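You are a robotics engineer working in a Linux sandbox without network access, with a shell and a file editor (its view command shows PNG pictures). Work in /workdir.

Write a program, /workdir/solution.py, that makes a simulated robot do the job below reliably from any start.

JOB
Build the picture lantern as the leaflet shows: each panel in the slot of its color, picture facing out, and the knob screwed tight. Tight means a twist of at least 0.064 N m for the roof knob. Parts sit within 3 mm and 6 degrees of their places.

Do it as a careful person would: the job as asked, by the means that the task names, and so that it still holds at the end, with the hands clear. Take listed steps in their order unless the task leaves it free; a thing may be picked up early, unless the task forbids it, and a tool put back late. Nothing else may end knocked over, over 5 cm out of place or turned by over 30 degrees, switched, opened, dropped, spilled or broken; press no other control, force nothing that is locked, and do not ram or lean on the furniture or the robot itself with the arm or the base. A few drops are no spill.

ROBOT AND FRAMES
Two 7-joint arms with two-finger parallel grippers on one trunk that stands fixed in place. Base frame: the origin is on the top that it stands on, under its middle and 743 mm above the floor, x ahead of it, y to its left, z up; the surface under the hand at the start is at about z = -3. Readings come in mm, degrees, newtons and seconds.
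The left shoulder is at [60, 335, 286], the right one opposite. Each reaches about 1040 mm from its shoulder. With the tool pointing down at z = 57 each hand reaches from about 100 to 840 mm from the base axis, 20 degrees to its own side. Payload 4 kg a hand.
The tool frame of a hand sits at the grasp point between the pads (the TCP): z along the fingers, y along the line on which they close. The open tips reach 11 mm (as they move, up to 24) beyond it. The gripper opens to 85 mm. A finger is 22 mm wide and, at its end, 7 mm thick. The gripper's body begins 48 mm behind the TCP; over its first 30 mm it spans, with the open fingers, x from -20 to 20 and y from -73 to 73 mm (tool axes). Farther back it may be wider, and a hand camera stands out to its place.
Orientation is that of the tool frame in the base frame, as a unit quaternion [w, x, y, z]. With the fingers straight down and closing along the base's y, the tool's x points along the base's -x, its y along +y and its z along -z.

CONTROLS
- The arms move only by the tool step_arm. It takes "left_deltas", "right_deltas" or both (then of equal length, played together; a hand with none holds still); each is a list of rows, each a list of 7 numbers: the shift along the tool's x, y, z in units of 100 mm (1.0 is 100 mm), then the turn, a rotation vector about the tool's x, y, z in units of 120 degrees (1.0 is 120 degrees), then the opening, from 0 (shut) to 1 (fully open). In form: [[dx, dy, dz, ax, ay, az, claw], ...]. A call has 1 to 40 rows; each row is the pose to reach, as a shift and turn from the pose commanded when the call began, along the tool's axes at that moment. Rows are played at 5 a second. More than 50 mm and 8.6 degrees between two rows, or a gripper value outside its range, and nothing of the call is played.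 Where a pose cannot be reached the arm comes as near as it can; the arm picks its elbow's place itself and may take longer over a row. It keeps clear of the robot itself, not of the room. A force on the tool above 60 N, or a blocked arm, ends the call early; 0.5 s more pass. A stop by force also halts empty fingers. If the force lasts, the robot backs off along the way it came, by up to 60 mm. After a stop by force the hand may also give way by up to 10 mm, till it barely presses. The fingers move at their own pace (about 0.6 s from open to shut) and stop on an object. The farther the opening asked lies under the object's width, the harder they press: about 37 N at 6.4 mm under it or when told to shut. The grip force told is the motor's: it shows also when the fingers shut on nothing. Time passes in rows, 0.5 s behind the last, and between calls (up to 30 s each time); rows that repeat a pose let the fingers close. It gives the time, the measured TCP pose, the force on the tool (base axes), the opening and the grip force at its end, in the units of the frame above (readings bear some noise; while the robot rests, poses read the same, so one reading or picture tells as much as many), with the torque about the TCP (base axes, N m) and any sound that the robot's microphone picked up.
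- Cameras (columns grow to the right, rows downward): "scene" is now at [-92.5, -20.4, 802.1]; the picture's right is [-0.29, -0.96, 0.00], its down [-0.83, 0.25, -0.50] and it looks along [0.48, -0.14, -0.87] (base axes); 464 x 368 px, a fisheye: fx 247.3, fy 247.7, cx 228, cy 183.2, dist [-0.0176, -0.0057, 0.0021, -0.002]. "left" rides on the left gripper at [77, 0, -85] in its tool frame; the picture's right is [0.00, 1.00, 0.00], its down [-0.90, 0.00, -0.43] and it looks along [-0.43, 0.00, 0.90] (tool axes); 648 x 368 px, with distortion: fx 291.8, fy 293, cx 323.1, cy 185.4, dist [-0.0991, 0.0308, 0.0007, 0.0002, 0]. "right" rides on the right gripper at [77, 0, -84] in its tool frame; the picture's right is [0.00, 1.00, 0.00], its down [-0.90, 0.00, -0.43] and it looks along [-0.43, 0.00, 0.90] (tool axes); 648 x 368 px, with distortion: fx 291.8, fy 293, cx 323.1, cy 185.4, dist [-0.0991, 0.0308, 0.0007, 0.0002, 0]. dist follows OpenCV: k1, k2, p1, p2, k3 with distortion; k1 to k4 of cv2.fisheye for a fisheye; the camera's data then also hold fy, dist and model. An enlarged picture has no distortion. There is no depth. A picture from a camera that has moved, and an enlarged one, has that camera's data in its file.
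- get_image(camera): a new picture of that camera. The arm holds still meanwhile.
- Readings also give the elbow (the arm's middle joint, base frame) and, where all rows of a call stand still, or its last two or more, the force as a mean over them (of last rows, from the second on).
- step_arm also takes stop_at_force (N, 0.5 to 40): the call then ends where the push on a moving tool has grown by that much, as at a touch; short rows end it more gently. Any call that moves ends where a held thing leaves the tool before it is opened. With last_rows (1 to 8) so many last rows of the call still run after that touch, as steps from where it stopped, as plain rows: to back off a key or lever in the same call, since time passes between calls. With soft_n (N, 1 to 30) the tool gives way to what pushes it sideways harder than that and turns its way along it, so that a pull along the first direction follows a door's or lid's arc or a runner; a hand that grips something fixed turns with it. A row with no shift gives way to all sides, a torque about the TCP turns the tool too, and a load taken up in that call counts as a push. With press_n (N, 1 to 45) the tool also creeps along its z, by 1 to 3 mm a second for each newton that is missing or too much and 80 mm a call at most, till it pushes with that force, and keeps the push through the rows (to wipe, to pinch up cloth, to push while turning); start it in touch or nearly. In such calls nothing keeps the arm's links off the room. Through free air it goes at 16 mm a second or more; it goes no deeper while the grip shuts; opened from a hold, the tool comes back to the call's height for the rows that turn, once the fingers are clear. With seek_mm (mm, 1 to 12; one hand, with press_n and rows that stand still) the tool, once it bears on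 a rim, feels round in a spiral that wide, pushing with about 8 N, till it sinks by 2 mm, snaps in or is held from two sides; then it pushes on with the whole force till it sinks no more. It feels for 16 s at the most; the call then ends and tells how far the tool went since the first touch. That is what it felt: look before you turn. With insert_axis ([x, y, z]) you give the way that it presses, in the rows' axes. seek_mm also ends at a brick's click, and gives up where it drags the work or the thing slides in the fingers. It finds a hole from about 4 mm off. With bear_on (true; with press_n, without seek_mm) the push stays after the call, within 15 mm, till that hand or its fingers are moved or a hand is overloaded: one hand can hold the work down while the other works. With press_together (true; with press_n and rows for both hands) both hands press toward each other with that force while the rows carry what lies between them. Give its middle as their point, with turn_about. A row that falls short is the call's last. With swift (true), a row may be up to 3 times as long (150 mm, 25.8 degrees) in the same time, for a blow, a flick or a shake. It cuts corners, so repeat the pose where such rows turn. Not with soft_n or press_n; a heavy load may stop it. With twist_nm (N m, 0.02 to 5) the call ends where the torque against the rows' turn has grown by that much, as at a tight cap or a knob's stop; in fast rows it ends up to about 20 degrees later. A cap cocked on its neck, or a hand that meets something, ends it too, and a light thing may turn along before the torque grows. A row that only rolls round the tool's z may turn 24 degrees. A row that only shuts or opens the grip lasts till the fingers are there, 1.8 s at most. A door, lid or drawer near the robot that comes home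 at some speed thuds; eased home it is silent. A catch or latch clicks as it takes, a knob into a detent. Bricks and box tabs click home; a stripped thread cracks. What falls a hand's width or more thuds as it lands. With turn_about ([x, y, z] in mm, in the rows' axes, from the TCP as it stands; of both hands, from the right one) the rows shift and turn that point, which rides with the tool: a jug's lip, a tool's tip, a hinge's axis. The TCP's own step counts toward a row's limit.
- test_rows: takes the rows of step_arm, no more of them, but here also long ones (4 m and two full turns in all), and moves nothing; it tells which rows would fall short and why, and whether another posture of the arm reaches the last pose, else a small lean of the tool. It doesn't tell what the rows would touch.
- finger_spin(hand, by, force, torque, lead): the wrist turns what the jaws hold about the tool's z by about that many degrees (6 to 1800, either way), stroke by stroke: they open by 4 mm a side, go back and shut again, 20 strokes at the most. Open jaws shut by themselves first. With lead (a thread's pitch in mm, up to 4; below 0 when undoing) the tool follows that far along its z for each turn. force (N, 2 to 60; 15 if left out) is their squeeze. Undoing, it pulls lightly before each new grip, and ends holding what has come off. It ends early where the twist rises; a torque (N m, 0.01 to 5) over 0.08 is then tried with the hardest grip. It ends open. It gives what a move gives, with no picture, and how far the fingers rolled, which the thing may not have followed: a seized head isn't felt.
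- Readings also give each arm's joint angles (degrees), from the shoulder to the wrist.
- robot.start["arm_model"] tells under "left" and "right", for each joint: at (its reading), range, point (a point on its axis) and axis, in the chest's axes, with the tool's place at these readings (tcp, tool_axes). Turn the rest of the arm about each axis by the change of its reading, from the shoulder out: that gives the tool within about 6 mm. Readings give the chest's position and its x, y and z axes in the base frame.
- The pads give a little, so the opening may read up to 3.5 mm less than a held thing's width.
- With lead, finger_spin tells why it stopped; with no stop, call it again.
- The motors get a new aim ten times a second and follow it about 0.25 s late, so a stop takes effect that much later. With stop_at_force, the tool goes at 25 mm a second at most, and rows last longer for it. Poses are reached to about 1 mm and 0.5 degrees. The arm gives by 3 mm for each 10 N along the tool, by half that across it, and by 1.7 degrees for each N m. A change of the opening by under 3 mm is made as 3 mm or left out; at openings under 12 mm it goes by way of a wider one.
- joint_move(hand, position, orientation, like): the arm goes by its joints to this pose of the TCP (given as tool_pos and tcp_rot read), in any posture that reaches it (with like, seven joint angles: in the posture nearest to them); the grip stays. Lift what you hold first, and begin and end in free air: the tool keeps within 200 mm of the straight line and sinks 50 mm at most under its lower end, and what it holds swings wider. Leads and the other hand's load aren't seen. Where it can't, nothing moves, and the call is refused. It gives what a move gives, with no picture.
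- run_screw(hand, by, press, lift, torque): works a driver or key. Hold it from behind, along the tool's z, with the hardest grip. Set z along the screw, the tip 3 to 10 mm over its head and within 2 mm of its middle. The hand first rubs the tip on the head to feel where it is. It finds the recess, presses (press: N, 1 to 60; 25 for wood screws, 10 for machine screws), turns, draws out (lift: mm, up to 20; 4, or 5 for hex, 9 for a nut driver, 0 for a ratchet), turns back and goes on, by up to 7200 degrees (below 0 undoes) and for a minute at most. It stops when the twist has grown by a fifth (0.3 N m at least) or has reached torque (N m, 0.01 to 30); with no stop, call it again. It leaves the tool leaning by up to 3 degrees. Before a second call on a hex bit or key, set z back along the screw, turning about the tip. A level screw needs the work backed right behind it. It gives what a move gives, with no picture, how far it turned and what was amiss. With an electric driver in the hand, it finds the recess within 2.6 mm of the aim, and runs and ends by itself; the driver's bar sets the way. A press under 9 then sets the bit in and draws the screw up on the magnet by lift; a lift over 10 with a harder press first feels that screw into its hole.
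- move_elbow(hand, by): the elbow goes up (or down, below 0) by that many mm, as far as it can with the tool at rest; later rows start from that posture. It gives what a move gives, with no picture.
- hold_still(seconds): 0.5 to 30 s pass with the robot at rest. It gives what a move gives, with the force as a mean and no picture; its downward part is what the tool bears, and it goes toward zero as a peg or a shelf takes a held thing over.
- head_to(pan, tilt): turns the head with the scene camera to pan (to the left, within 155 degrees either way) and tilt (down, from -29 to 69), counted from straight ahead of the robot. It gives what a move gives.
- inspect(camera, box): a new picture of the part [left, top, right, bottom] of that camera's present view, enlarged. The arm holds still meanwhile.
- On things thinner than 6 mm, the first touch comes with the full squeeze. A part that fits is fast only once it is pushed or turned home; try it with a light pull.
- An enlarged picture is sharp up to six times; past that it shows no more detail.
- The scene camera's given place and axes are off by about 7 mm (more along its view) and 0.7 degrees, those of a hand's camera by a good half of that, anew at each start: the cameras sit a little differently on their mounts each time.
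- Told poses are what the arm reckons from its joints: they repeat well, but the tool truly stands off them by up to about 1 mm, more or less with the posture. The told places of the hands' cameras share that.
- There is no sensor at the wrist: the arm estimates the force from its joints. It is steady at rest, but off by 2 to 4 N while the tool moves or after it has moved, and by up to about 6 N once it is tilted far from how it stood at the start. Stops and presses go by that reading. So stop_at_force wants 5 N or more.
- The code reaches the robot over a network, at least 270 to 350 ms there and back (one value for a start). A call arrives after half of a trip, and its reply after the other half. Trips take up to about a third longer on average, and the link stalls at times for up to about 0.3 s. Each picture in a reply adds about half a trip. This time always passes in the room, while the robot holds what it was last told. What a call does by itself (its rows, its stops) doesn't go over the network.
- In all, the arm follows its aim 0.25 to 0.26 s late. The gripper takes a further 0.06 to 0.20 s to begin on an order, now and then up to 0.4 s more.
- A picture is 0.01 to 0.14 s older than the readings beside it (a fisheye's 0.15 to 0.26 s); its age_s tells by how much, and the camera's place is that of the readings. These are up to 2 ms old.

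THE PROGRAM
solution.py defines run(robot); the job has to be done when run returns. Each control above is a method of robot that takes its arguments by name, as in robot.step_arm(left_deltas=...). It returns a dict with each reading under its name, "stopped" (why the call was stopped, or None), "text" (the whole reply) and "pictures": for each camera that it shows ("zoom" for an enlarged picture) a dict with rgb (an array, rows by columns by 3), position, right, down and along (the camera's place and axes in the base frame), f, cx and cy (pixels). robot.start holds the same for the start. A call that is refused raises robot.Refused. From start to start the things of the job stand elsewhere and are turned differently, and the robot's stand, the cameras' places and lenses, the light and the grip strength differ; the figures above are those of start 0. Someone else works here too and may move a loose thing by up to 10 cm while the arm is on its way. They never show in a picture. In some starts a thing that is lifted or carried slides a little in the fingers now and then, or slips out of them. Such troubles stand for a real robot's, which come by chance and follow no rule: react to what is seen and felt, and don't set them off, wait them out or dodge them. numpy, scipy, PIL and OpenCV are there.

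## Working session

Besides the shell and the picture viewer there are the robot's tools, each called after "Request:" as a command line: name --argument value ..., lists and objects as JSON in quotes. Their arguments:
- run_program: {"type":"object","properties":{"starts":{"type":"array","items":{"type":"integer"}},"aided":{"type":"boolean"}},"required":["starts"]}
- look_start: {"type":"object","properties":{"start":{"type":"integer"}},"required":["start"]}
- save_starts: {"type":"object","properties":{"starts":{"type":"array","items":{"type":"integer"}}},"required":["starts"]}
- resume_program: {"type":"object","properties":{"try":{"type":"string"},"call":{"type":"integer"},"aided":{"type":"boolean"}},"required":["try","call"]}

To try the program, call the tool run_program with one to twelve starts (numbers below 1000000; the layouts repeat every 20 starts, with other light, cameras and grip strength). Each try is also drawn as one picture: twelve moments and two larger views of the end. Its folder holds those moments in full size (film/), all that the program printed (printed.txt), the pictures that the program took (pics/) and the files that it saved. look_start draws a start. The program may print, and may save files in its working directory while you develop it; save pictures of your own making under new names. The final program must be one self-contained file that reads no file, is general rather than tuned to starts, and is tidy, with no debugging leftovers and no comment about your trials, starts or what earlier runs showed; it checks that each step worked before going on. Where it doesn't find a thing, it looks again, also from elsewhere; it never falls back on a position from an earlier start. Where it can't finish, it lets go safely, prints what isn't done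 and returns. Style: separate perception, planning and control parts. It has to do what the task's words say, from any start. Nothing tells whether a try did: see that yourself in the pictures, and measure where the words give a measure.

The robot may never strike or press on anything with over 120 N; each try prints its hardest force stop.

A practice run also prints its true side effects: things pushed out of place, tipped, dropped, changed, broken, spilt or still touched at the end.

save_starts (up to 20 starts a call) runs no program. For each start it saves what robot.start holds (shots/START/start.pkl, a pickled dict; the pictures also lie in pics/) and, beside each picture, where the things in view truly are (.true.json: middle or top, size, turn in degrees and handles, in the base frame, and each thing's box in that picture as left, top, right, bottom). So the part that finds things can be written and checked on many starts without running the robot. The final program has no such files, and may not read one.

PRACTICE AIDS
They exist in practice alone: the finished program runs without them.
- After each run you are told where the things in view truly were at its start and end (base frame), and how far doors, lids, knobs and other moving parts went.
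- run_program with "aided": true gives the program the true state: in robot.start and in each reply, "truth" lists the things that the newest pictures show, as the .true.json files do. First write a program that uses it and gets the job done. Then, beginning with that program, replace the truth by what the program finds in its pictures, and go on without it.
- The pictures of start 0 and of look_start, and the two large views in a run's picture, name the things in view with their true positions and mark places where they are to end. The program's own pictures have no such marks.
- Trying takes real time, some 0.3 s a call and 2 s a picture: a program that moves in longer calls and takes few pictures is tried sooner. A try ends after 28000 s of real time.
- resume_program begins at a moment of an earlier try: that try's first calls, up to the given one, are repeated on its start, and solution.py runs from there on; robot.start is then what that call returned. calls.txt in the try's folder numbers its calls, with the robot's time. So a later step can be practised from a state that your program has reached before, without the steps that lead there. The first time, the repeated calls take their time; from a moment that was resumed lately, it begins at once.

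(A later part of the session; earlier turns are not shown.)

```bash
cd /workdir; ls; ls runs | tail -5; cat runs/010_start13/log.txt | head -150; ls runs/010_start13/pics | head -80
```

```text
__pycache__
dev
pics
runs
shots
solution.py
src
start0
009_start3
009_start4
009_start7
009_start8
010_start13
[3 8s]   travel left [360. 450. 331.] lean 0 [-21   2   1 100   0  78  22]
[4 14s]   travel right [ 363. -449.  331.] lean 0 [ 14   2  37 101  -1  78  24]
[12 27s]   travel left [299. -24. 200.] lean 23 [ 15  33 -38  96  -4  62 103]
[14 31s]   travel left [ 195. -105.  167.] lean 23 [ 74  38 -18  86  30  75  37]
[16 36s]   travel left [297. -73. 197.] lean 0 [55 28 -6 92  4 60 -3]
[18 40s]   travel left [373.  -1. 167.] lean 23 [ 39  37   8  87 -24  73 -42]
[20 44s]   travel left [251. -50. 200.] lean 23 [  95   28   24   98   14   62 -110]
[21 44s] calibrate 5 [-0.98  0.83 -3.94 -0.07  0.37  0.49] [275.4 -40.4   6.9] yaw -4.0 tilt 0.0
[23 51s]   travel left [360. 450. 331.] lean 0 [ 20   1  43 101  -1  78  24]
[25 57s]   travel right [294. -62. 196.] lean 23 [ 34  17   7 115 -30  58 120]
[27 61s]   travel right [204.  34. 164.] lean 23 [ 93  31  16 100  12  64  50]
[29 65s]   travel right [300.  -8. 193.] lean 0 [ 76  21  31 106 -13  56  15]
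[31 70s]   travel right [368. -86. 164.] lean 23 [ 54  36  44 100 -38  78 -20]
[33 73s]   travel right [249. -31. 196.] lean 23 [128  28  70 118  -4  49 -80]
[34 73s] calibrate 5 [ 3.59  0.42  4.45  0.39 -0.22  0.01] [275.7 -39.8   6.6] yaw -3.6 tilt 0.0
[35 79s]   travel right [ 363. -449.  331.] lean 0 [ 50   5  79 101  -5  79  30]
[35 79s] head [ 3.67 -2.61  5.04 -0.26 -0.03 -0.34] turn 0.0 | vs truth [-0.3  0.2 -0.3] tilt 0
[39 79s]   recognise tea light [288.1 211.6  -0.2] yaw -174.1 tilt 0.4 0.91/0.88
[40 79s]   recognise tea light [212.3 168.2  12.1] yaw -147.0 tilt 69.3 0.78/0.68
[41 79s]   recognise tea light [226.4 167.2  28.9] yaw -150.1 tilt 114.7 0.71/0.75
[42 79s]   recognise tea light [196.5 -31.6  21.6] yaw -173.5 tilt 68.9 0.73/0.69
[53 79s]   recognise roof [ 287.9 -165.     7.3] yaw -136.4 tilt 0.5 0.79/0.92
[54 79s]   recognise roof [264.1 -39.1  44.6] yaw -3.6 tilt 168.1 0.66/0.56
[55 79s]   recognise roof [362.1 537.5   5.6] yaw -106.6 tilt 53.6 0.45/0.87
[56 79s]   recognise roof [418.9  59.8  49.8] yaw 121.3 tilt 137.5 0.44/0.44
[59 79s]   recognise knob [ 231.5 -297.6    3. ] yaw 147.9 tilt 0.9 0.94/0.89
[60 79s]   recognise knob [390.8 342.8  39.1] yaw -136.9 tilt 127.3 0.79/0.88
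[61 79s]   recognise knob [31.6 44.6 18.3] yaw 178.5 tilt 43.4 0.77/0.82
[62 79s]   recognise knob [461.1  50.2  32. ] yaw -175.5 tilt 126.1 0.75/0.41
[62 79s] === transfer tea light
[63 79s]   recognise tea light [288.5 211.8  -1. ] yaw -141.6 tilt 0.3 0.91/0.87
[64 114s]   travel left [397. 255. 196.] lean 17 [ 34  26  40 103 -22  75  -6]
[65 114s]   recognise tea light [285.  209.4   5.8] yaw 20.9 tilt 0.7 0.80/0.84
[66 119s]   travel left [312.  98. 196.] lean 17 [ 61  22  15 104   4  69  30]
[67 119s]   recognise tea light [285.6 212.    4.6] yaw -77.5 tilt 1.2 0.78/0.80
[67 119s] examine tea light [286.  209.8   6.7] yaw -75.4 tilt 0.3 0.80/0.82 | vs truth [0.1 0.7 0.2] tilt 0
[67 119s] plan left final True w 36 58 pitch 0 leans 0 0 to base [275.2 -40.1  19.6] yaw -123.6 tilt 0.0
[68 133s]   travel left [286. 210.  93.] lean 0 [ 49  18  27 138 -18  27   4]
[69 133s] PRINT Trying again: the tea light has moved. ['0.80/0.82', '0.00/0.00']
[72 141s]   travel left [360. 450. 331.] lean 0 [ 36   2  60 101  -1  78  24]
[81 141s] === transfer tea light
[82 141s]   recognise tea light [288.9 212.1  -1.4] yaw -161.8 tilt 0.4 0.92/0.88
[83 151s]   travel left [397. 255. 196.] lean 17 [ 43  30  56 104 -28  78   1]
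[84 151s]   recognise tea light [284.8 209.2   5.7] yaw 20.7 tilt 0.7 0.81/0.83
[85 156s]   travel left [313.  98. 196.] lean 17 [ 73  24  32 104  -3  69  38]
[86 156s]   recognise tea light [285.8 211.8   4.7] yaw -77.5 tilt 1.1 0.77/0.78
[86 156s] examine tea light [286.1 209.7   6.8] yaw -80.2 tilt 0.3 0.78/0.81 | vs truth [0.2 0.7 0.3] tilt 0
[86 156s] plan left final True w 36 58 pitch 0 leans 0 0 to base [275.2 -40.1  19.6] yaw -123.6 tilt 0.0
[87 170s]   travel left [286. 209.  93.] lean 0 [ 61  20  42 138 -28  30  18]
[88 170s] PRINT Trying again: the tea light has moved. ['0.78/0.81', '0.00/0.00']
[91 178s]   travel left [360. 450. 331.] lean 0 [ 79 -14  88 101  14  80   6]
[100 178s] === transfer tea light
[101 178s]   recognise tea light [289.4 212.4  -2.5] yaw -161.2 tilt 0.4 0.91/0.88
[102 188s]   travel left [397. 256. 195.] lean 17 [144 -34 121 104  18  71 -51]
[103 188s]   recognise tea light [284.9 209.    5.7] yaw 21.0 tilt 0.7 0.80/0.83
[105 194s] PRINT Trying again: the left hand fell short. ['0.91/0.88', '0.80/0.83']
[106 198s]   travel left [360. 450. 331.] lean 0 [ 91 -37  71 102  34  92 -23]
[115 198s] === transfer tea light
[116 198s]   recognise tea light [289.2 212.2  -2.4] yaw -160.4 tilt 0.3 0.91/0.87
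[117 207s]   travel left [397. 256. 195.] lean 17 [140 -41 109 104  27  75 -61]
[118 207s]   recognise tea light [284.8 208.9   5.9] yaw 21.0 tilt 0.8 0.80/0.85
[120 213s] PRINT Trying again: the left hand fell short. ['0.91/0.87', '0.80/0.85']
[122 218s]   travel left [360. 450. 331.] lean 0 [ 94 -41  68 101  37  95 -28]
[131 218s] === transfer tea light
[132 218s]   recognise tea light [289.2 212.2  -2.3] yaw -176.0 tilt 0.3 0.91/0.87
[133 228s]   travel left [397. 256. 195.] lean 17 [139 -43 106 104  29  76 -64]
[134 228s]   recognise tea light [284.7 209.1   5.9] yaw 20.5 tilt 0.7 0.81/0.84
[136 234s] PRINT Trying again: the left hand fell short. ['0.91/0.87', '0.81/0.84']
[137 238s]   travel left [360. 450. 331.] lean 0 [ 93 -41  68 102  37  95 -27]
[146 238s] === transfer tea light
[147 238s]   recognise tea light [288.7 211.9  -1.4] yaw -159.1 tilt 0.3 0.91/0.88
[148 248s]   travel left [397. 255. 196.] lean 17 [139 -42 106 104  28  76 -63]
[149 248s]   recognise tea light [284.7 209.    5.9] yaw 20.8 tilt 0.7 0.80/0.85
[151 254s] PRINT Trying again: the left hand fell short. ['0.91/0.88', '0.80/0.85']
[152 258s]   travel left [360. 450. 331.] lean 0 [ 94 -40  69 101  37  95 -27]
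[161 258s] === transfer tea light
[162 258s]   recognise tea light [288.8 212.   -1.5] yaw -159.6 tilt 0.4 0.91/0.88
[163 267s]   travel left [397. 255. 196.] lean 17 [139 -43 106 104  28  76 -64]
[164 267s]   recognise tea light [285. 209.   6.] yaw 20.8 tilt 0.7 0.81/0.84
[166 273s] PRINT Trying again: the left hand fell short. ['0.91/0.88', '0.81/0.84']
[167 277s]   travel left [360. 450. 331.] lean 0 [ 93 -40  68 101  37  95 -27]
[176 277s] === transfer tea light
[177 277s]   recognise tea light [288.7 211.9  -1.4] yaw -153.0 tilt 0.3 0.91/0.90
[178 287s]   travel left [397. 255. 196.] lean 17 [139 -42 106 104  28  76 -63]
[179 287s]   recognise tea light [284.9 208.9   5.8] yaw 20.8 tilt 0.7 0.79/0.84
[181 292s] PRINT Trying again: the left hand fell short. ['0.91/0.90', '0.79/0.84']
[181 292s] PRINT Stopped: the tea light could not be fitted. Not done: tea light, orange panel, blue panel, yellow panel, green panel, roof, knob. ['0.91/0.90', '0.79/0.84']
[182 296s]   travel left [360. 450. 331.] lean 0 [ 92 -38  70 101  36  93 -25]
[182 296s] real time 277 cpu 61
000_left.json
000_left.png
000_right.json
000_right.png
000_scene.json
000_scene.png
002_scene.json
002_scene.png
007_zoom.json
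007_zoom.png
008_zoom.json
008_zoom.png
009_zoom.json
009_zoom.png
010_zoom.json
010_zoom.png
011_zoom.json
011_zoom.png
012_zoom.json
012_zoom.png
014_zoom.json
014_zoom.png
017_zoom.json
017_zoom.png
019_zoom.json
019_zoom.png
022_zoom.json
022_zoom.png
024_zoom.json
024_zoom.png
027_zoom.json
027_zoom.png
034_zoom.json
034_zoom.png
036_zoom.json
036_zoom.png
039_zoom.json
039_zoom.png
041_zoom.json
041_zoom.png
044_zoom.json
044_zoom.png
047_zoom.json
047_zoom.png
048_zoom.json
048_zoom.png
049_zoom.json
049_zoom.png
050_zoom.json
050_zoom.png
051_zoom.json
051_zoom.png
053_zoom.json
053_zoom.png
054_zoom.json
054_zoom.png
055_zoom.json
055_zoom.png
056_zoom.json
056_zoom.png
057_zoom.json
057_zoom.png
058_zoom.json
058_zoom.png
059_zoom.json
059_zoom.png
060_zoom.json
060_zoom.png
062_zoom.json
062_zoom.png
063_zoom.json
063_zoom.png
064_zoom.json
064_zoom.png
065_zoom.json
065_zoom.png
066_zoom.json
066_zoom.png
068_zoom.json
068_zoom.png
```

```bash
cd /workdir; wc -l src/*; cat src/10_geometry.py src/20_models.py src/25_parts.py
```

```text
  206 src/10_geometry.py
   57 src/20_models.py
   73 src/25_parts.py
  143 src/30_fit.py
  153 src/40_search.py
   46 src/50_camera.py
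   97 src/60_reach.py
  168 src/65_grasp.py
   70 src/70_control.py
  313 src/80_job.py
 1326 total
"""Builds the picture lantern: tea light, four panels, roof and knob, in the leaflet's order.

Lengths are in mm and angles in degrees. A pose is a 4 x 4 matrix in the robot's base frame.
The file has six parts: geometry, models, perception, planning, control and the job itself.
"""
import itertools
from dataclasses import dataclass
from functools import lru_cache

import cv2
import numpy as np
from scipy.optimize import least_squares
from scipy.spatial import ConvexHull
from scipy.spatial.transform import Rotation

# ======================================================================================
# Geometry
# ======================================================================================

UP = np.array([0.0, 0.0, 1.0])
norm = np.linalg.norm
inv = np.linalg.inv


def shift(x=0.0, y=0.0, z=0.0):
    pose = np.eye(4)
    pose[:3, 3] = x, y, z
    return pose


def turn(x=0.0, y=0.0, z=0.0):
    """The turn by a rotation vector."""
    pose = np.eye(4)
    pose[:3, :3] = cv2.Rodrigues(np.radians([x, y, z]))[0]
    return pose


def turn_vector(pose):
    return Rotation.from_matrix(pose[:3, :3]).as_rotvec(degrees=True)


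def apply(pose, points):
    return np.asarray(points, float) @ pose[:3, :3].T + pose[:3, 3]


def placed(pose, position):
    """The same orientation at another position."""
    return shift(*(position - pose[:3, 3])) @ pose


def nudge(step):
    """The pose of a small step: three shifts, then three turns."""
    return shift(*step[:3]) @ turn(*step[3:])


def step_between(a, b):
    """The step from pose a to pose b in the axes of a."""
    relative = inv(a) @ b
    return np.r_[relative[:3, 3], turn_vector(relative)]


def gap(a, b):
    """Distance and angle between two poses."""
    step = step_between(a, b)
    return norm(step[:3]), norm(step[3:])


def unit(vector):
    return vector / (norm(vector, axis=-1, keepdims=True) + 1e-12)


def angle(a, b):
    return np.degrees(np.arctan2(norm(np.cross(a, b)), np.dot(a, b)))


def swing(a, b):
    """The shortest turn that takes direction a to direction b."""
    return turn(*unit(np.cross(a, b)) * angle(a, b))


def heading(vector):
    return np.degrees(np.arctan2(vector[1], vector[0]))


def tilt(pose):
    return angle(pose[:3, 2], UP)


def levelled(pose):
    return shift(*pose[:3, 3]) @ turn(z=heading(pose[:3, 0]))


def wrap(degrees):
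    return (degrees + 180) % 360 - 180


class Solid:
    """A convex body: its face planes, and its edges with the normals of the faces beside them."""

    def __init__(self, corners):
        self.corners = np.asarray(corners, float)
        hull = ConvexHull(self.corners)
        self.planes = np.unique(hull.equations.round(5) + 0.0, axis=0)
        self.edges = []
        for face, neighbours in enumerate(hull.neighbors):
            for opposite, other in enumerate(neighbours):
                normals = hull.equations[[face, other], :3]
                if face < other and normals[0] @ normals[1] < 0.99999:
                    ends = self.corners[np.delete(hull.simplices[face], opposite)]
                    self.edges.append((*ends, *normals))

    def distance(self, points):
        """Signed distance of points; it errs on the low side beside edges."""
        return (points @ self.planes[:, :3].T + self.planes[:, 3]).max(axis=1)

    def hides(self, points, eye, margin):
        """Whether the body, grown by the margin, cuts the lines from the points to the eye."""
        start = points @ self.planes[:, :3].T + self.planes[:, 3] - margin
        end = self.planes[:, :3] @ eye + self.planes[:, 3] - margin
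        crossing = start / (start - end + 1e-12)
        enters = np.where(start > 0, crossing, 0).max(axis=1)
        leaves = np.where(end > 0, crossing, 1).min(axis=1)
        return (enters < leaves) & ~((start > 0) & (end > 0)).any(axis=1)


def box(xs, ys, zs, pose=np.eye(4)):
    return Solid(apply(pose, list(itertools.product(xs, ys, zs))))


def ring(radius, z, sides):
    angles = 2 * np.pi * (np.arange(sides) + 0.5) / sides
    return np.c_[radius * np.cos(angles), radius * np.sin(angles), np.full(sides, z)]


def rings(sides, *profile):
    return np.vstack([ring(radius, z, sides) for radius, z in profile])


def lathe(profile, sides):
    """A body of regular polygons, from (corner radius, height) pairs."""
    return Solid(rings(sides, *profile))


def square(profile):
    """A body of squares, from (half width, height) pairs."""
    return lathe([(half * np.sqrt(2), z) for half, z in profile], 4)


def rounded_plate(half_x, half_y, radius, zs):
    corner = np.vstack([ring(radius / np.cos(np.pi / 32), z, 32) @ turn(z=180 / 32)[:3, :3] for z in zs])
    middles = itertools.product((radius - half_x, half_x - radius), (radius - half_y, half_y - radius), [0])
    return Solid(np.vstack([corner + middle for middle in middles]).round(6))


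def outline(corners, normal):
    """Edges drawn round a patch or an opening in a face."""
    return [(a, b, normal, normal) for a, b in zip(corners, np.roll(corners, -1, axis=0))]


def rectangle(xs, ys, pose):
    corners = [(xs[i], ys[j], 0) for i, j in ((0, 0), (1, 0), (1, 1), (0, 1))]
    return outline(apply(pose, corners), pose[:3, 2])


class Shape:
    """Convex bodies and drawn outlines, with points spread along all their edges."""

    def __init__(self, solids, outlines=(), spacing=1.5):
        self.solids = solids
        corners = np.vstack([solid.corners for solid in solids])
        self.corners = corners[ConvexHull(corners).vertices]
        self.middle = (corners.min(axis=0) + corners.max(axis=0)) / 2
        self.radius = norm(corners - self.middle, axis=1).max()
        a, b, first, second = np.array([e for s in solids for e in s.edges] + list(outlines)).swapaxes(0, 1)
        counts = np.maximum(1, np.round(norm(b - a, axis=1) / spacing)).astype(int)
        edge = np.repeat(np.arange(len(a)), counts)
        along = np.concatenate([(np.arange(n) + 0.5) / n for n in counts])
        self.points = a[edge] + (b - a)[edge] * along[:, None]
        self.tangents = unit(b - a)[edge]
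        self.normals = np.stack([first[edge], second[edge]])
        self.probes = np.vstack([corners, self.points[:: max(1, round(4 / spacing))]])
        bend = (first * second).sum(axis=1)[edge]
        self.crisp = (bend < np.cos(np.radians(35))) | (bend > 0.999995)

    def distance(self, points):
        return np.min([solid.distance(points) for solid in self.solids], axis=0)

    def hides(self, points, eye, margin):
        return np.any([solid.hides(points, eye, margin) for solid in self.solids], axis=0)

    def visible(self, eye):
        """Indices of the points on the creases, outlines and silhouettes that the eye sees."""
        facing = (self.normals * (eye - self.points)).sum(axis=2) > 0
        shown = np.flatnonzero((facing[0] != facing[1]) | (facing[0] & self.crisp))
        return shown[~self.hides(self.points[shown], eye, -0.05)]


def clearance(shape, pose, bodies, enough=30.0):
    """The least distance from a shape to the (shape, pose) bodies, as far as it is under enough."""
    least = enough
    for other, place in bodies:
        relative = inv(place) @ pose
        if other.distance(apply(relative, [shape.middle]))[0] < shape.radius + least:
            least = min(least, other.distance(apply(relative, shape.probes)).min(),
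                        shape.distance(apply(inv(relative), other.probes)).min())
    return least


# ======================================================================================
# Models: the kit and the robot
# ======================================================================================
# Every part has its origin in the middle of its foot and z up. A panel's picture faces its +x.
# The board carries the base; in their common frame x points from the base to the racks.

BASE_TOP = 18.0
SIDES = [turn(z=90 * k) for k in range(4)]
SLOTS = {"orange": SIDES[0], "blue": SIDES[1], "yellow": SIDES[3], "green": SIDES[2]}  # in the leaflet's order
BASE = Shape(
    [rounded_plate(47, 47, 6.4, (0, BASE_TOP))] + [box((40.6, 47.4), (-18, 18), (11, 18.3), side) for side in SIDES],
    outline(ring(18.6, BASE_TOP, 64), UP)
    + [edge for side in SIDES for edge in rectangle((33.85, 38.2), (-33.2, 33.2), side @ shift(z=BASE_TOP))])
JIG = Shape([box((47.5, 52.5), (-28, 28), (0, 6), side) for side in SIDES], spacing=4)
RACK = Shape([rounded_plate(6.6, 37.6, 3, (0, 10))], rectangle((-2.6, 2.6), (-33.6, 33.6), shift(z=10)))
RACKS = [shift(120, y) for y in (-210, -105, 105, 210)]
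BOARD = Shape([box((-70, 170), (-270, 270), (-8, 0))], spacing=8)
FIXTURES = Shape(BOARD.solids + BASE.solids + [Solid(apply(rack, RACK.corners)) for rack in RACKS], spacing=4)
PANEL = Shape([box((-2, 2), (-33, 33), (0, 80))],
              [edge for side in SIDES[::2] for edge in rectangle((-75, -16.5), (-28, 28), side @ shift(2) @ turn(y=90))])
LIGHT = Shape([lathe([(18, 0), (18, 18.3)], 48), lathe([(2.6, 18.3), (4.4, 24.5), (2.9, 31.3), (0.6, 37)], 16)])
ROOF = Shape([square([(29.5, 0), (33.5, 6), (33.5, 9)]), square([(46, 9), (46, 12), (12.7, 29.4)]),
              square([(12.7, 29), (12.7, 44.8)]), lathe([(3.9, 44.8), (3.9, 52), (2.9, 53)], 16)])
KNOB = Shape([lathe([(13, 0), (13, 11.5), (11.3, 17.4), (5.7, 22.7), (0.3, 23.7)], 12)],
             outline(ring(4.3, 0, 16), -UP), spacing=0.8)

TABLE = Shape([box((-700, 700), (-900, 900), (-60, -8))], spacing=200)
# Room that is left to whatever stands behind and beside the board.
VERGE = Shape([Solid([(x, y, z) for y in (-450, 450) for x, z in ((176, -8), (335, 272), (700, 272), (700, -8))]),
               box((50, 400), (305, 700), (-8, 115)), box((40, 400), (-700, -300), (-8, 55))], spacing=60)

STAND = Shape([lathe([(54, -10), (54, 70)], 12), box((-115, 82), (-24, 24), (65, 118)),
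               Solid(np.vstack([ring(24, 110, 8), ring(24, 700, 8) - [110, 0, 0]]))]
              + [Solid(np.vstack([ring(66, z, 12) + [60, y, 0] for z in (-10, 760)])) for y in (-332, 332)], spacing=12)
DOWN = turn(y=180)
HANDS = {"left": 1, "right": -1}


def finger_reach(opening):
    """How far the finger tips stand out beyond the TCP."""
    return float(np.interp(opening, [12, 25, 35, 47, 64, 75, 85], [24.6, 24.3, 23.5, 22.0, 18.3, 15.2, 11.5]))


@lru_cache(maxsize=None)
def gripper(opening):
    """The hand in its tool frame, at an opening in whole mm."""
    half, tip = opening / 2, finger_reach(opening)
    solids = [box((-20, 20), (-40, 40), (-85, -48)), box((-52, 92), (-22, 22), (-130, -76)),
              box((0, 76), (-46, 46), (-153, -127)), lathe([(42, -78), (42, -200), (52, -350)], 8)]
    for side in SIDES[::2]:
        links = [(x, y, z) for x in (-20, 20) for y, z in ((half + 1, tip - 40), (half + 24, tip - 40),
                                                             (half + 31, tip - 50), (5, -80), (66, -80), (66, -62))]
        solids += [box((-11, 11), (half, half + 7.5), (tip - 40, tip), side),
                   box((-8, 8), (half + 7, half + 15), (tip - 42, tip - 7), side), Solid(apply(side, links))]
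    return Shape(solids, spacing=4)


@dataclass(eq=False)
class Part:
    name: str
    shape: Shape
    paint: dict  # for each colour, points inside the part that show it
    folds: int  # how often it looks the same in one turn about z; 0 if it is round
    seat: "Place" = None
    pose: np.ndarray = None  # where it was last seen

    @property
    def body(self):
        return self.shape, self.pose

    @property
    def middle(self):
        return apply(self.pose, self.shape.middle)


@dataclass
class Place:
    """Where a part is to stand: a pose in the frame of its holder, and how deep it goes into that."""
    holder: Part
    offset: np.ndarray
    depth: float = 0.0

    @property
    def pose(self):
        return self.holder.pose @ self.offset

    def turned(self, degrees):
        return Place(self.holder, self.offset @ turn(z=degrees), self.depth)


class Bench:
    """The kit, and what is known of where its parts are."""

    def __init__(self):
        mark = np.linspace((43.8, -14, 17.5), (43.8, 14, 17.5), 6)
        marks = {colour: apply(side, mark) for colour, side in SLOTS.items()}
        corners = [(0, -30.5, 13), (0, 30.5, 13), (0, 30.5, 77.5), (0, -30.5, 77.5), (0, -30.5, 13)]
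        frame = np.vstack([np.linspace(a, b, 6, endpoint=False) for a, b in itertools.pairwise(corners)])
        pane = apply(shift(z=46) @ turn(y=90), ring(22, 0, 12))
        self.base = base = Part("base", BASE, marks | {"brown": ring(27, 17, 12)}, 1)
        self.light = Part("tea light", LIGHT, {"white": rings(10, (14, 5), (14, 15)), "amber": rings(4, (1.5, 24), (1.5, 28))},
                          0, Place(base, shift(z=13), 5))
        self.panels = [Part(f"{colour} panel", PANEL, {colour: frame, "beige": pane}, 2,
                            Place(base, side @ shift(36, 0, 4), 14)) for colour, side in SLOTS.items()]
        self.roof = Part("roof", ROOF, {"brown": rings(8, (44, 10), (32, 15), (12, 36))}, 4, Place(base, shift(z=75), 9))
        self.knob = Part("knob", KNOB, {"amber": rings(7, (10, 3), (10, 12), (5, 19))}, 0, Place(self.roof, shift(z=44.8), 8))
        self.parts = [self.light, *self.panels, self.roof, self.knob]
        self.board_turn = np.eye(4)

    @property
    def board(self):
        return self.base.pose @ self.board_turn

    def racks(self):
        return [Part("rack", RACK, {}, 2, pose=self.board @ rack) for rack in RACKS]

    def standing(self, *without):
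        """The bodies that can hide something."""
        things = [self.base, *self.parts, *self.racks()] if self.base.pose is not None else []
        return [(STAND, np.eye(4))] + [thing.body for thing in things if thing.pose is not None and not any(
            thing is other or (thing.name == other.name and gap(thing.pose, other.pose)[0] < 30) for other in without)]

    def obstacles(self, *without):
        return self.standing(*without) + [(shape, self.board) for shape in (TABLE, BOARD, JIG)]

    @property
    def verge(self):
        return [(VERGE, self.board)]
```

```bash
cd /workdir; cat src/30_fit.py src/40_search.py src/50_camera.py
```

```text
# ======================================================================================
# Perception: fitting the models to pictures
# ======================================================================================

OPPONENT = np.array([[0.33, 0.34, 0.33], [0.9, -0.9, 0.0], [0.45, 0.45, -0.9]], np.float32)
EDGE_CONTRAST = 2.5


class View:
    """An enlarged, undistorted picture and the pose of its camera."""

    def __init__(self, picture, correction=np.eye(4)):
        self.rgb = np.asarray(picture["rgb"], np.float32)
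        self.focal = picture["f"]
        self.centre = np.array([picture["cx"], picture["cy"]], float)
        self.told = camera_pose(picture)
        self.pose = self.told @ correction
        self.tones = cv2.GaussianBlur(self.rgb, (0, 0), 0.7) @ OPPONENT.T

    @property
    def eye(self):
        return self.pose[:3, 3]

    def project(self, points):
        local = (points - self.eye) @ self.pose[:3, :3]
        return self.centre + self.focal * local[..., :2] / np.maximum(local[..., 2:], 1.0)

    def ray(self, pixel):
        return unit(self.pose[:3, :3] @ np.r_[(pixel - self.centre) / self.focal, 1])

    def scale(self, point):
        """Pixels per mm at a point."""
        return self.focal / max((point - self.eye) @ self.pose[:3, 2], 1.0)

    def contains(self, pixels, border=3):
        return ((pixels > border) & (pixels < np.array(self.rgb.shape[1::-1]) - 1 - border)).all(axis=-1)


def camera_pose(picture):
    pose = shift(*picture["position"])
    pose[:3, :3] = Rotation.from_matrix(np.c_[picture["right"], picture["down"], picture["along"]]).as_matrix()
    return pose


def sample(image, pixels):
    flat = pixels.reshape(len(pixels), -1, 2).astype(np.float32)
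    values = cv2.remap(image, flat, None, cv2.INTER_LINEAR, borderMode=cv2.BORDER_REPLICATE)
    return values.reshape(pixels.shape[:-1] + image.shape[2:])


def unhidden(points, eye, others, margin=1.0):
    """Whether the eye sees each point past the other (shape, pose) bodies."""
    seen = np.ones(len(points), bool)
    for shape, pose in others:
        towards, middle = unit(points - eye), apply(pose, shape.middle) - eye
        near = seen & (norm(np.cross(towards, middle), axis=1) < shape.radius + 2 * margin)
        if near.any():
            back = inv(pose)
            local = apply(back, points[near] - 2.5 * margin * towards[near])
            seen[near] = ~shape.hides(local, apply(back, eye), margin)
    return seen


def seen_edges(shape, pose, view, others, most=400):
    """The shape's edge points in view: model points, their pixels and their normals in the picture."""
    index = shape.visible(apply(inv(pose), view.eye))
    index = index[view.contains(view.project(apply(pose, shape.points[index])))]
    index = index[:: len(index) // most + 1]
    index = index[unhidden(apply(pose, shape.points[index]), view.eye, others)]
    points = shape.points[index]
    pixels = view.project(apply(pose, points))
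    along = unit(view.project(apply(pose, points + 0.1 * shape.tangents[index])) - pixels)
    return points, pixels, along[:, ::-1] * [1, -1]


class EdgeMatches:
    """For each edge point of a model, the strongest picture edges that cross its normal."""

    def __init__(self, view, points, pixels, normals, reach):
        self.view, self.points, self.pixels, self.normals = view, points, pixels, normals
        across = np.arange(-int(reach) - 3, int(reach) + 4)
        line = pixels[:, None] + across[None, :, None] * normals[:, None]
        tangents = (normals[:, ::-1] * [-1, 1])[:, None]
        profile = np.mean([sample(view.tones, line + k * tangents) for k in (-3, -1.5, 0, 1.5, 3)], axis=0)
        slope = norm(profile[:, 2:] - profile[:, :-2], axis=2) / 2
        before, peak, after = slope[:, :-2], slope[:, 1:-1], slope[:, 2:]
        offsets = across[2:-2] + (after - before) / np.maximum(4 * peak - 2 * before - 2 * after, 1e-6)
        peak = np.where((peak > before) & (peak >= after), peak, 0)
        best = np.argsort(-peak, axis=1)[:, :4]
        self.offsets = np.take_along_axis(offsets, best, axis=1).clip(-99, 99)
        contrast = np.take_along_axis(peak, best, axis=1)
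        self.clarity = contrast**2 / (contrast**2 + EDGE_CONTRAST**2)
        self.weights = self.clarity * (0.4 + np.sqrt(np.minimum(contrast, 25) / 25))

    def travel(self, pose):
        """How far the points lie along their normals at this pose."""
        return ((self.view.project(apply(pose, self.points)) - self.pixels) * self.normals).sum(axis=1)

    def equations(self, pose, blur):
        """Normal equations for the step that draws the points to the picture edges near them."""
        now = self.travel(pose)
        misses = self.offsets - now[:, None]
        pull = self.weights * np.exp(-0.5 * (misses / blur) ** 2)
        pull /= pull.sum(axis=1, keepdims=True) + 0.25
        slopes = np.stack([(self.travel(pose @ nudge(step)) - now) / 0.01 for step in 0.01 * np.eye(6)], axis=1)
        trust = 0.1 / blur**2
        return trust * slopes.T @ (slopes * pull.sum(axis=1)[:, None]), trust * slopes.T @ (pull * misses).sum(axis=1)

    def support(self, pose, blur):
        misses = self.offsets - self.travel(pose)[:, None]
        return (self.clarity * np.exp(-0.5 * (misses / blur) ** 4)).max(axis=1)


@dataclass
class Fit:
    pose: np.ndarray
    support: float  # the share of the model's edges that the pictures show


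def fit_edges(shape, start, views, others=(), reach=3.0, doubt=(5, 5, 5, 10, 10, 10), slack=0.0):
    """Draws the model from the start pose onto the pictures' edges that lie within reach.

    doubt: how far the start may be off along and about its axes; slack: how far the views may disagree.
    """
    pose, stiffness = start, np.diag(1 / np.square(doubt))
    scales = [view.scale(apply(start, shape.middle)) for view in views]
    for spread in (*np.geomspace(reach / 2, 0.2, 4), 0.0):
        stage = []
        for view, scale in zip(views, scales):
            edges = seen_edges(shape, pose, view, others)
            blur = max(0.7, max(spread, slack) * scale)
            if len(edges[0]) >= 8:
                stage.append((EdgeMatches(view, *edges, 2.5 * blur + 1), blur, max(1.3, (0.22 + slack) * scale)))
        if not stage:
            return Fit(start, 0.0)
        for _ in range(4):
            systems = [matches.equations(pose, blur) for matches, blur, _ in stage]
            matrix = stiffness + sum(system[0] for system in systems)
            vector = stiffness @ step_between(pose, start) + sum(system[1] for system in systems)
            pose = pose @ nudge(np.linalg.solve(matrix, vector))
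    return Fit(pose, float(np.concatenate([matches.support(pose, width) for matches, _, width in stage]).mean()))


# ======================================================================================
# Perception: searching pictures for the parts
# ======================================================================================
# For each colour: hue, saturation and value, each as (none below, full from, full to, none above).

PALETTE = {
    "orange": ((-10, 4, 24, 34), (0.4, 0.58, 1, 2), (15, 45, 255, 256)),
    "amber": ((22, 32, 50, 60), (0.4, 0.62, 1, 2), (15, 45, 255, 256)),
    "yellow": ((32, 42, 64, 78), (0.35, 0.55, 1, 2), (15, 45, 255, 256)),
    "green": ((75, 100, 155, 175), (0.2, 0.4, 1, 2), (10, 30, 255, 256)),
    "blue": ((185, 203, 230, 255), (0.25, 0.45, 1, 2), (10, 30, 255, 256)),
    "brown": ((-25, 0, 34, 50), (0.08, 0.22, 0.72, 0.9), (8, 25, 135, 185)),
    "beige": ((-61, -60, 300, 301), (-1, 0, 0.42, 0.58), (10, 30, 255, 256)),
    "white": ((-61, -60, 300, 301), (-1, 0, 0.2, 0.36), (50, 110, 255, 256)),
}
TEMPLATE_RADIUS = 32  # pixels
EDGE_BINS = 8


def likeness(rgb, colour):
    """How well each pixel of a picture fits a colour, from 0 to 1."""
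    hue, saturation, value = cv2.split(cv2.cvtColor(rgb, cv2.COLOR_RGB2HSV))
    levels = ((hue + 60) % 360 - 60, saturation, value)
    return np.prod([np.interp(level, steps, [0, 1, 1, 0]) for level, steps in zip(levels, PALETTE[colour])], axis=0)


def paint_match(part, pose, views, others=()):
    """The share of the part's colours that the views show where the pose has them."""
    found = [[0.0]]
    for view, (colour, points) in itertools.product(views, part.paint.items()):
        points = apply(pose, points)
        pixels = view.project(points)
        seen = view.contains(pixels) & unhidden(points, view.eye, others)
        found.append(likeness(sample(view.rgb, pixels[None]), colour)[0, seen])
    return float(np.concatenate(found).mean())


@lru_cache(maxsize=None)
def templates(part, distance):
    """The part's looks from all sides: its turns in a camera, and (channel, row, column) of its features in each."""
    shape, turns, features = part.shape, [], []
    paint = np.vstack(list(part.paint.values()))
    channels = np.repeat(EDGE_BINS + np.arange(len(part.paint)), [len(points) for points in part.paint.values()])
    step = 12 if part.folds else 18
    for polar in range(0, 181, step):
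        count = int(30 * np.sin(np.radians(polar)) / part.folds) + 1 if part.folds else 1
        for spin in np.arange(count) * 360 / max(part.folds, 1) / count:
            side = turn(y=180 - polar) @ turn(z=spin)
            pose = shift(z=distance) @ side @ shift(*-shape.middle)
            index = shape.visible(inv(pose)[:3, 3])
            index = index[np.linspace(0, len(index) - 1, 64).astype(int)]
            local = apply(pose, np.vstack([shape.points[index] + shape.tangents[index], shape.points[index], paint]))
            flat = (local[:, 0] + 1j * local[:, 1]) / local[:, 2] * distance * TEMPLATE_RADIUS / shape.radius
            for roll in range(0, 360, 10 if part.folds else step):
                ahead, spots = np.split(flat * np.exp(1j * np.radians(roll)), [64])
                bins = np.round(np.angle(ahead - spots[:64]) / np.pi * EDGE_BINS) % EDGE_BINS
                turns.append(turn(z=roll) @ side)
                features.append(np.c_[np.r_[bins, channels], spots.imag, spots.real])
    return np.array(turns), np.round(features).astype(int)


def feature_maps(rgb, colours):
    """For each edge direction and each colour, how well the picture shows it at or near each pixel."""
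    tones = rgb @ OPPONENT.T
    slope = (cv2.Sobel(tones, -1, 1, 0) + 1j * cv2.Sobel(tones, -1, 0, 1)) / 8
    edges = []
    for direction in np.exp(-1j * np.pi * np.arange(EDGE_BINS) / EDGE_BINS):
        turned = slope * direction
        contrast = np.maximum(norm(turned.imag, axis=2) - 1.5 * norm(turned.real, axis=2), 0)
        edges.append(cv2.GaussianBlur(cv2.dilate(contrast / (contrast + 5), np.ones((3, 3))), (0, 0), 0.8))
    clutter = cv2.GaussianBlur(np.mean(edges, axis=0), (0, 0), 5)
    maps = [np.maximum(edge - 0.5 * clutter, 0) for edge in edges] + [likeness(rgb, colour) for colour in colours]
    return (255 * np.array(maps)).astype(np.uint8)


def search(part, view, point, span, most_tilt=180):
    """(score, pose) of the best matches whose middle lies about level with the point and within span of it."""
    distance, scale = norm(point - view.eye), TEMPLATE_RADIUS / part.shape.radius
    reach, border = 2 * int(span * scale / 2), TEMPLATE_RADIUS + 8
    camera = placed(swing(view.pose[:3, 2], point - view.eye) @ view.pose, view.eye)
    rows, columns = np.mgrid[-reach - border:reach + border + 1, -reach - border:reach + border + 1] / scale
    plane = apply(camera, np.dstack([columns, rows, np.full(rows.shape, distance)]))
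    pixels = view.project(plane)
    smooth = cv2.GaussianBlur(view.rgb, (0, 0), max(0.5, 0.5 * view.scale(point) / scale))
    maps = feature_maps(sample(smooth, pixels), part.paint) * view.contains(pixels, 0)

    turns, features = templates(part, round(2 ** (round(2 * np.log2(distance)) / 2)))
    allowed = (camera @ turns)[:, 2, 2] >= np.cos(np.radians(most_tilt))
    turns, features = turns[allowed], features[allowed] + [0, border, border]
    windows = np.lib.stride_tricks.sliding_window_view(maps, (2 * reach + 1,) * 2, axis=(1, 2))[..., ::2, ::2]
    sums = np.zeros((2, len(turns), reach + 1, reach + 1), np.uint16)
    for channel, row, column in features.transpose(1, 2, 0):
        sums[int(channel[0] >= EDGE_BINS)] += windows[channel, row, column]
    scores = sums[0] // 80 * (50 + sums[1] // (features.shape[1] - 64))

    matches = []
    for k in np.argsort(-scores.max(axis=(1, 2)))[:60]:
        row, column = np.unravel_index(scores[k].argmax(), scores[k].shape)
        ray = plane[border + 2 * row, border + 2 * column] - view.eye
        middle = view.eye + ray * (point[2] - view.eye[2]) / min(ray[2], -1)
        matches.append((scores[k, row, column] / 52000, placed(camera @ turns[k], middle) @ shift(*-part.shape.middle)))
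    return matches


@dataclass
class Sighting:
    pose: np.ndarray
    edges: float
    paint: float

    @property
    def merit(self):
        return self.edges * (0.4 + 0.6 * self.paint)


def best_fit(part, starts, views, others, doubt=(5, 5, 5, 10, 10, 10), slack=0.0, retries=12):
    """The best of the fits from the start poses and from poses strewn round the best one."""
    def attempt(start, reach):
        fit = fit_edges(part.shape, start, views, others, reach, doubt, slack)
        return Sighting(fit.pose, fit.support, paint_match(part, fit.pose, views, others))

    best = max((attempt(start, 2 + part.shape.radius / 20) for start in starts), key=lambda s: s.merit)
    middle = shift(*part.shape.middle)
    spread = np.minimum(np.repeat([1.6, 110 / part.shape.radius], 3), np.array(doubt) / 2)
    for step in np.random.default_rng(0).normal(size=(retries, 6)) * spread:
        if best.edges > 0.93:
            break
        best = max(best, attempt(best.pose @ middle @ nudge(step) @ inv(middle), 2.0), key=lambda s: s.merit)
    return best


def recognise(part, view, point, others, most_tilt=180):
    """The part's best pose near a point, from one view."""
    starts = [pose for _, pose in search(part, view, point, 14 + part.shape.radius / 3, most_tilt)[:12]]
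    return best_fit(part, starts, [view], others, doubt=(10, 10, 10, 15, 15, 15), retries=6)


def picture_side(pose, views, others):
    """Above 0 if the views show a panel's picture on its +x side, or its blank back on the other."""
    ys, zs = np.meshgrid(np.linspace(-22, 22, 45), np.linspace(24, 68, 45))
    points = apply(pose, np.dstack([0 * ys, ys, zs]))
    vote = 0.0
    for view in views:
        facing = unit(view.eye - points[22, 22]) @ pose[:3, 0]
        pixels = view.project(points)
        seen = view.contains(pixels) & unhidden(points.reshape(-1, 3), view.eye, others).reshape(ys.shape)
        if abs(facing) > 0.25 and seen.mean() > 0.7:
            grey = cv2.GaussianBlur(sample(view.tones, pixels)[..., 0], (0, 0), 0.7)
            drawn = grey < 0.83 * cv2.morphologyEx(grey, cv2.MORPH_CLOSE, np.ones((21, 21)))
            vote += facing * np.clip(drawn[seen].mean() - 0.08, -0.08, 0.12)
    return vote


class Camera:
    """Takes enlarged pictures of places; carrier() gives the pose of what the camera rides on."""

    def __init__(self, robot, name, picture, carrier=lambda: np.eye(4)):
        self.robot, self.name, self.lens, self.carrier = robot, name, picture, carrier
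        self.mount = inv(carrier()) @ camera_pose(picture)
        self.correction = np.eye(4)

    @property
    def pose(self):
        return self.carrier() @ self.mount @ self.correction

    def raw_pixels(self, local):
        lens, zero = self.lens, np.zeros(3)
        matrix = np.array([[lens["f"], 0, lens["cx"]], [0, lens.get("fy", lens["f"]), lens["cy"]], [0, 0, 1.0]])
        project = cv2.fisheye.projectPoints if lens.get("model") == "fisheye" else cv2.projectPoints
        return project(local[None], zero, zero, matrix, np.array(lens.get("dist", [0] * 4), float))[0].reshape(-1, 2)

    def look(self, point, radius):
        """A view of what lies within the radius of a point, or None if the point is out of sight."""
        local = apply(inv(self.pose), point)
        size = np.array(self.lens["rgb"].shape[1::-1])
        if local[2] < 0.6 * norm(local[:2]):
            return None
        centre, *rim = self.raw_pixels(np.vstack([local, local + ring(radius, 0, 16)]))
        if (centre < 8).any() or (centre > size - 8).any():
            return None
        half = np.maximum(np.abs(rim - centre).max(axis=0), size / 12)
        box = np.r_[np.maximum(centre - half, 0), np.minimum(centre + half, size)].round().astype(int)
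        return View(self.robot.inspect(camera=self.name, box=box.tolist())["pictures"]["zoom"], self.correction)


def calibrate(sightings):
    """The error of a camera's mount and the pose of the level base, from (told camera pose, fitted base) pairs."""
    def unpack(x):
        return nudge(x[:6]), shift(*x[6:9]) @ turn(z=x[9])

    def misses(x):
        correction, base = unpack(x)
        steps = [step_between(base, told @ correction @ inv(told) @ seen) for told, seen in sightings]
        return np.r_[(np.array(steps) / [0.3, 0.3, 0.5, 0.4, 0.4, 0.1]).ravel(), x[:6] / [5, 5, 5, 1, 1, 1]]

    first = sightings[0][1]
    return unpack(least_squares(misses, np.r_[np.zeros(6), first[:3, 3], heading(first[:3, 0])], loss="soft_l1").x)
```

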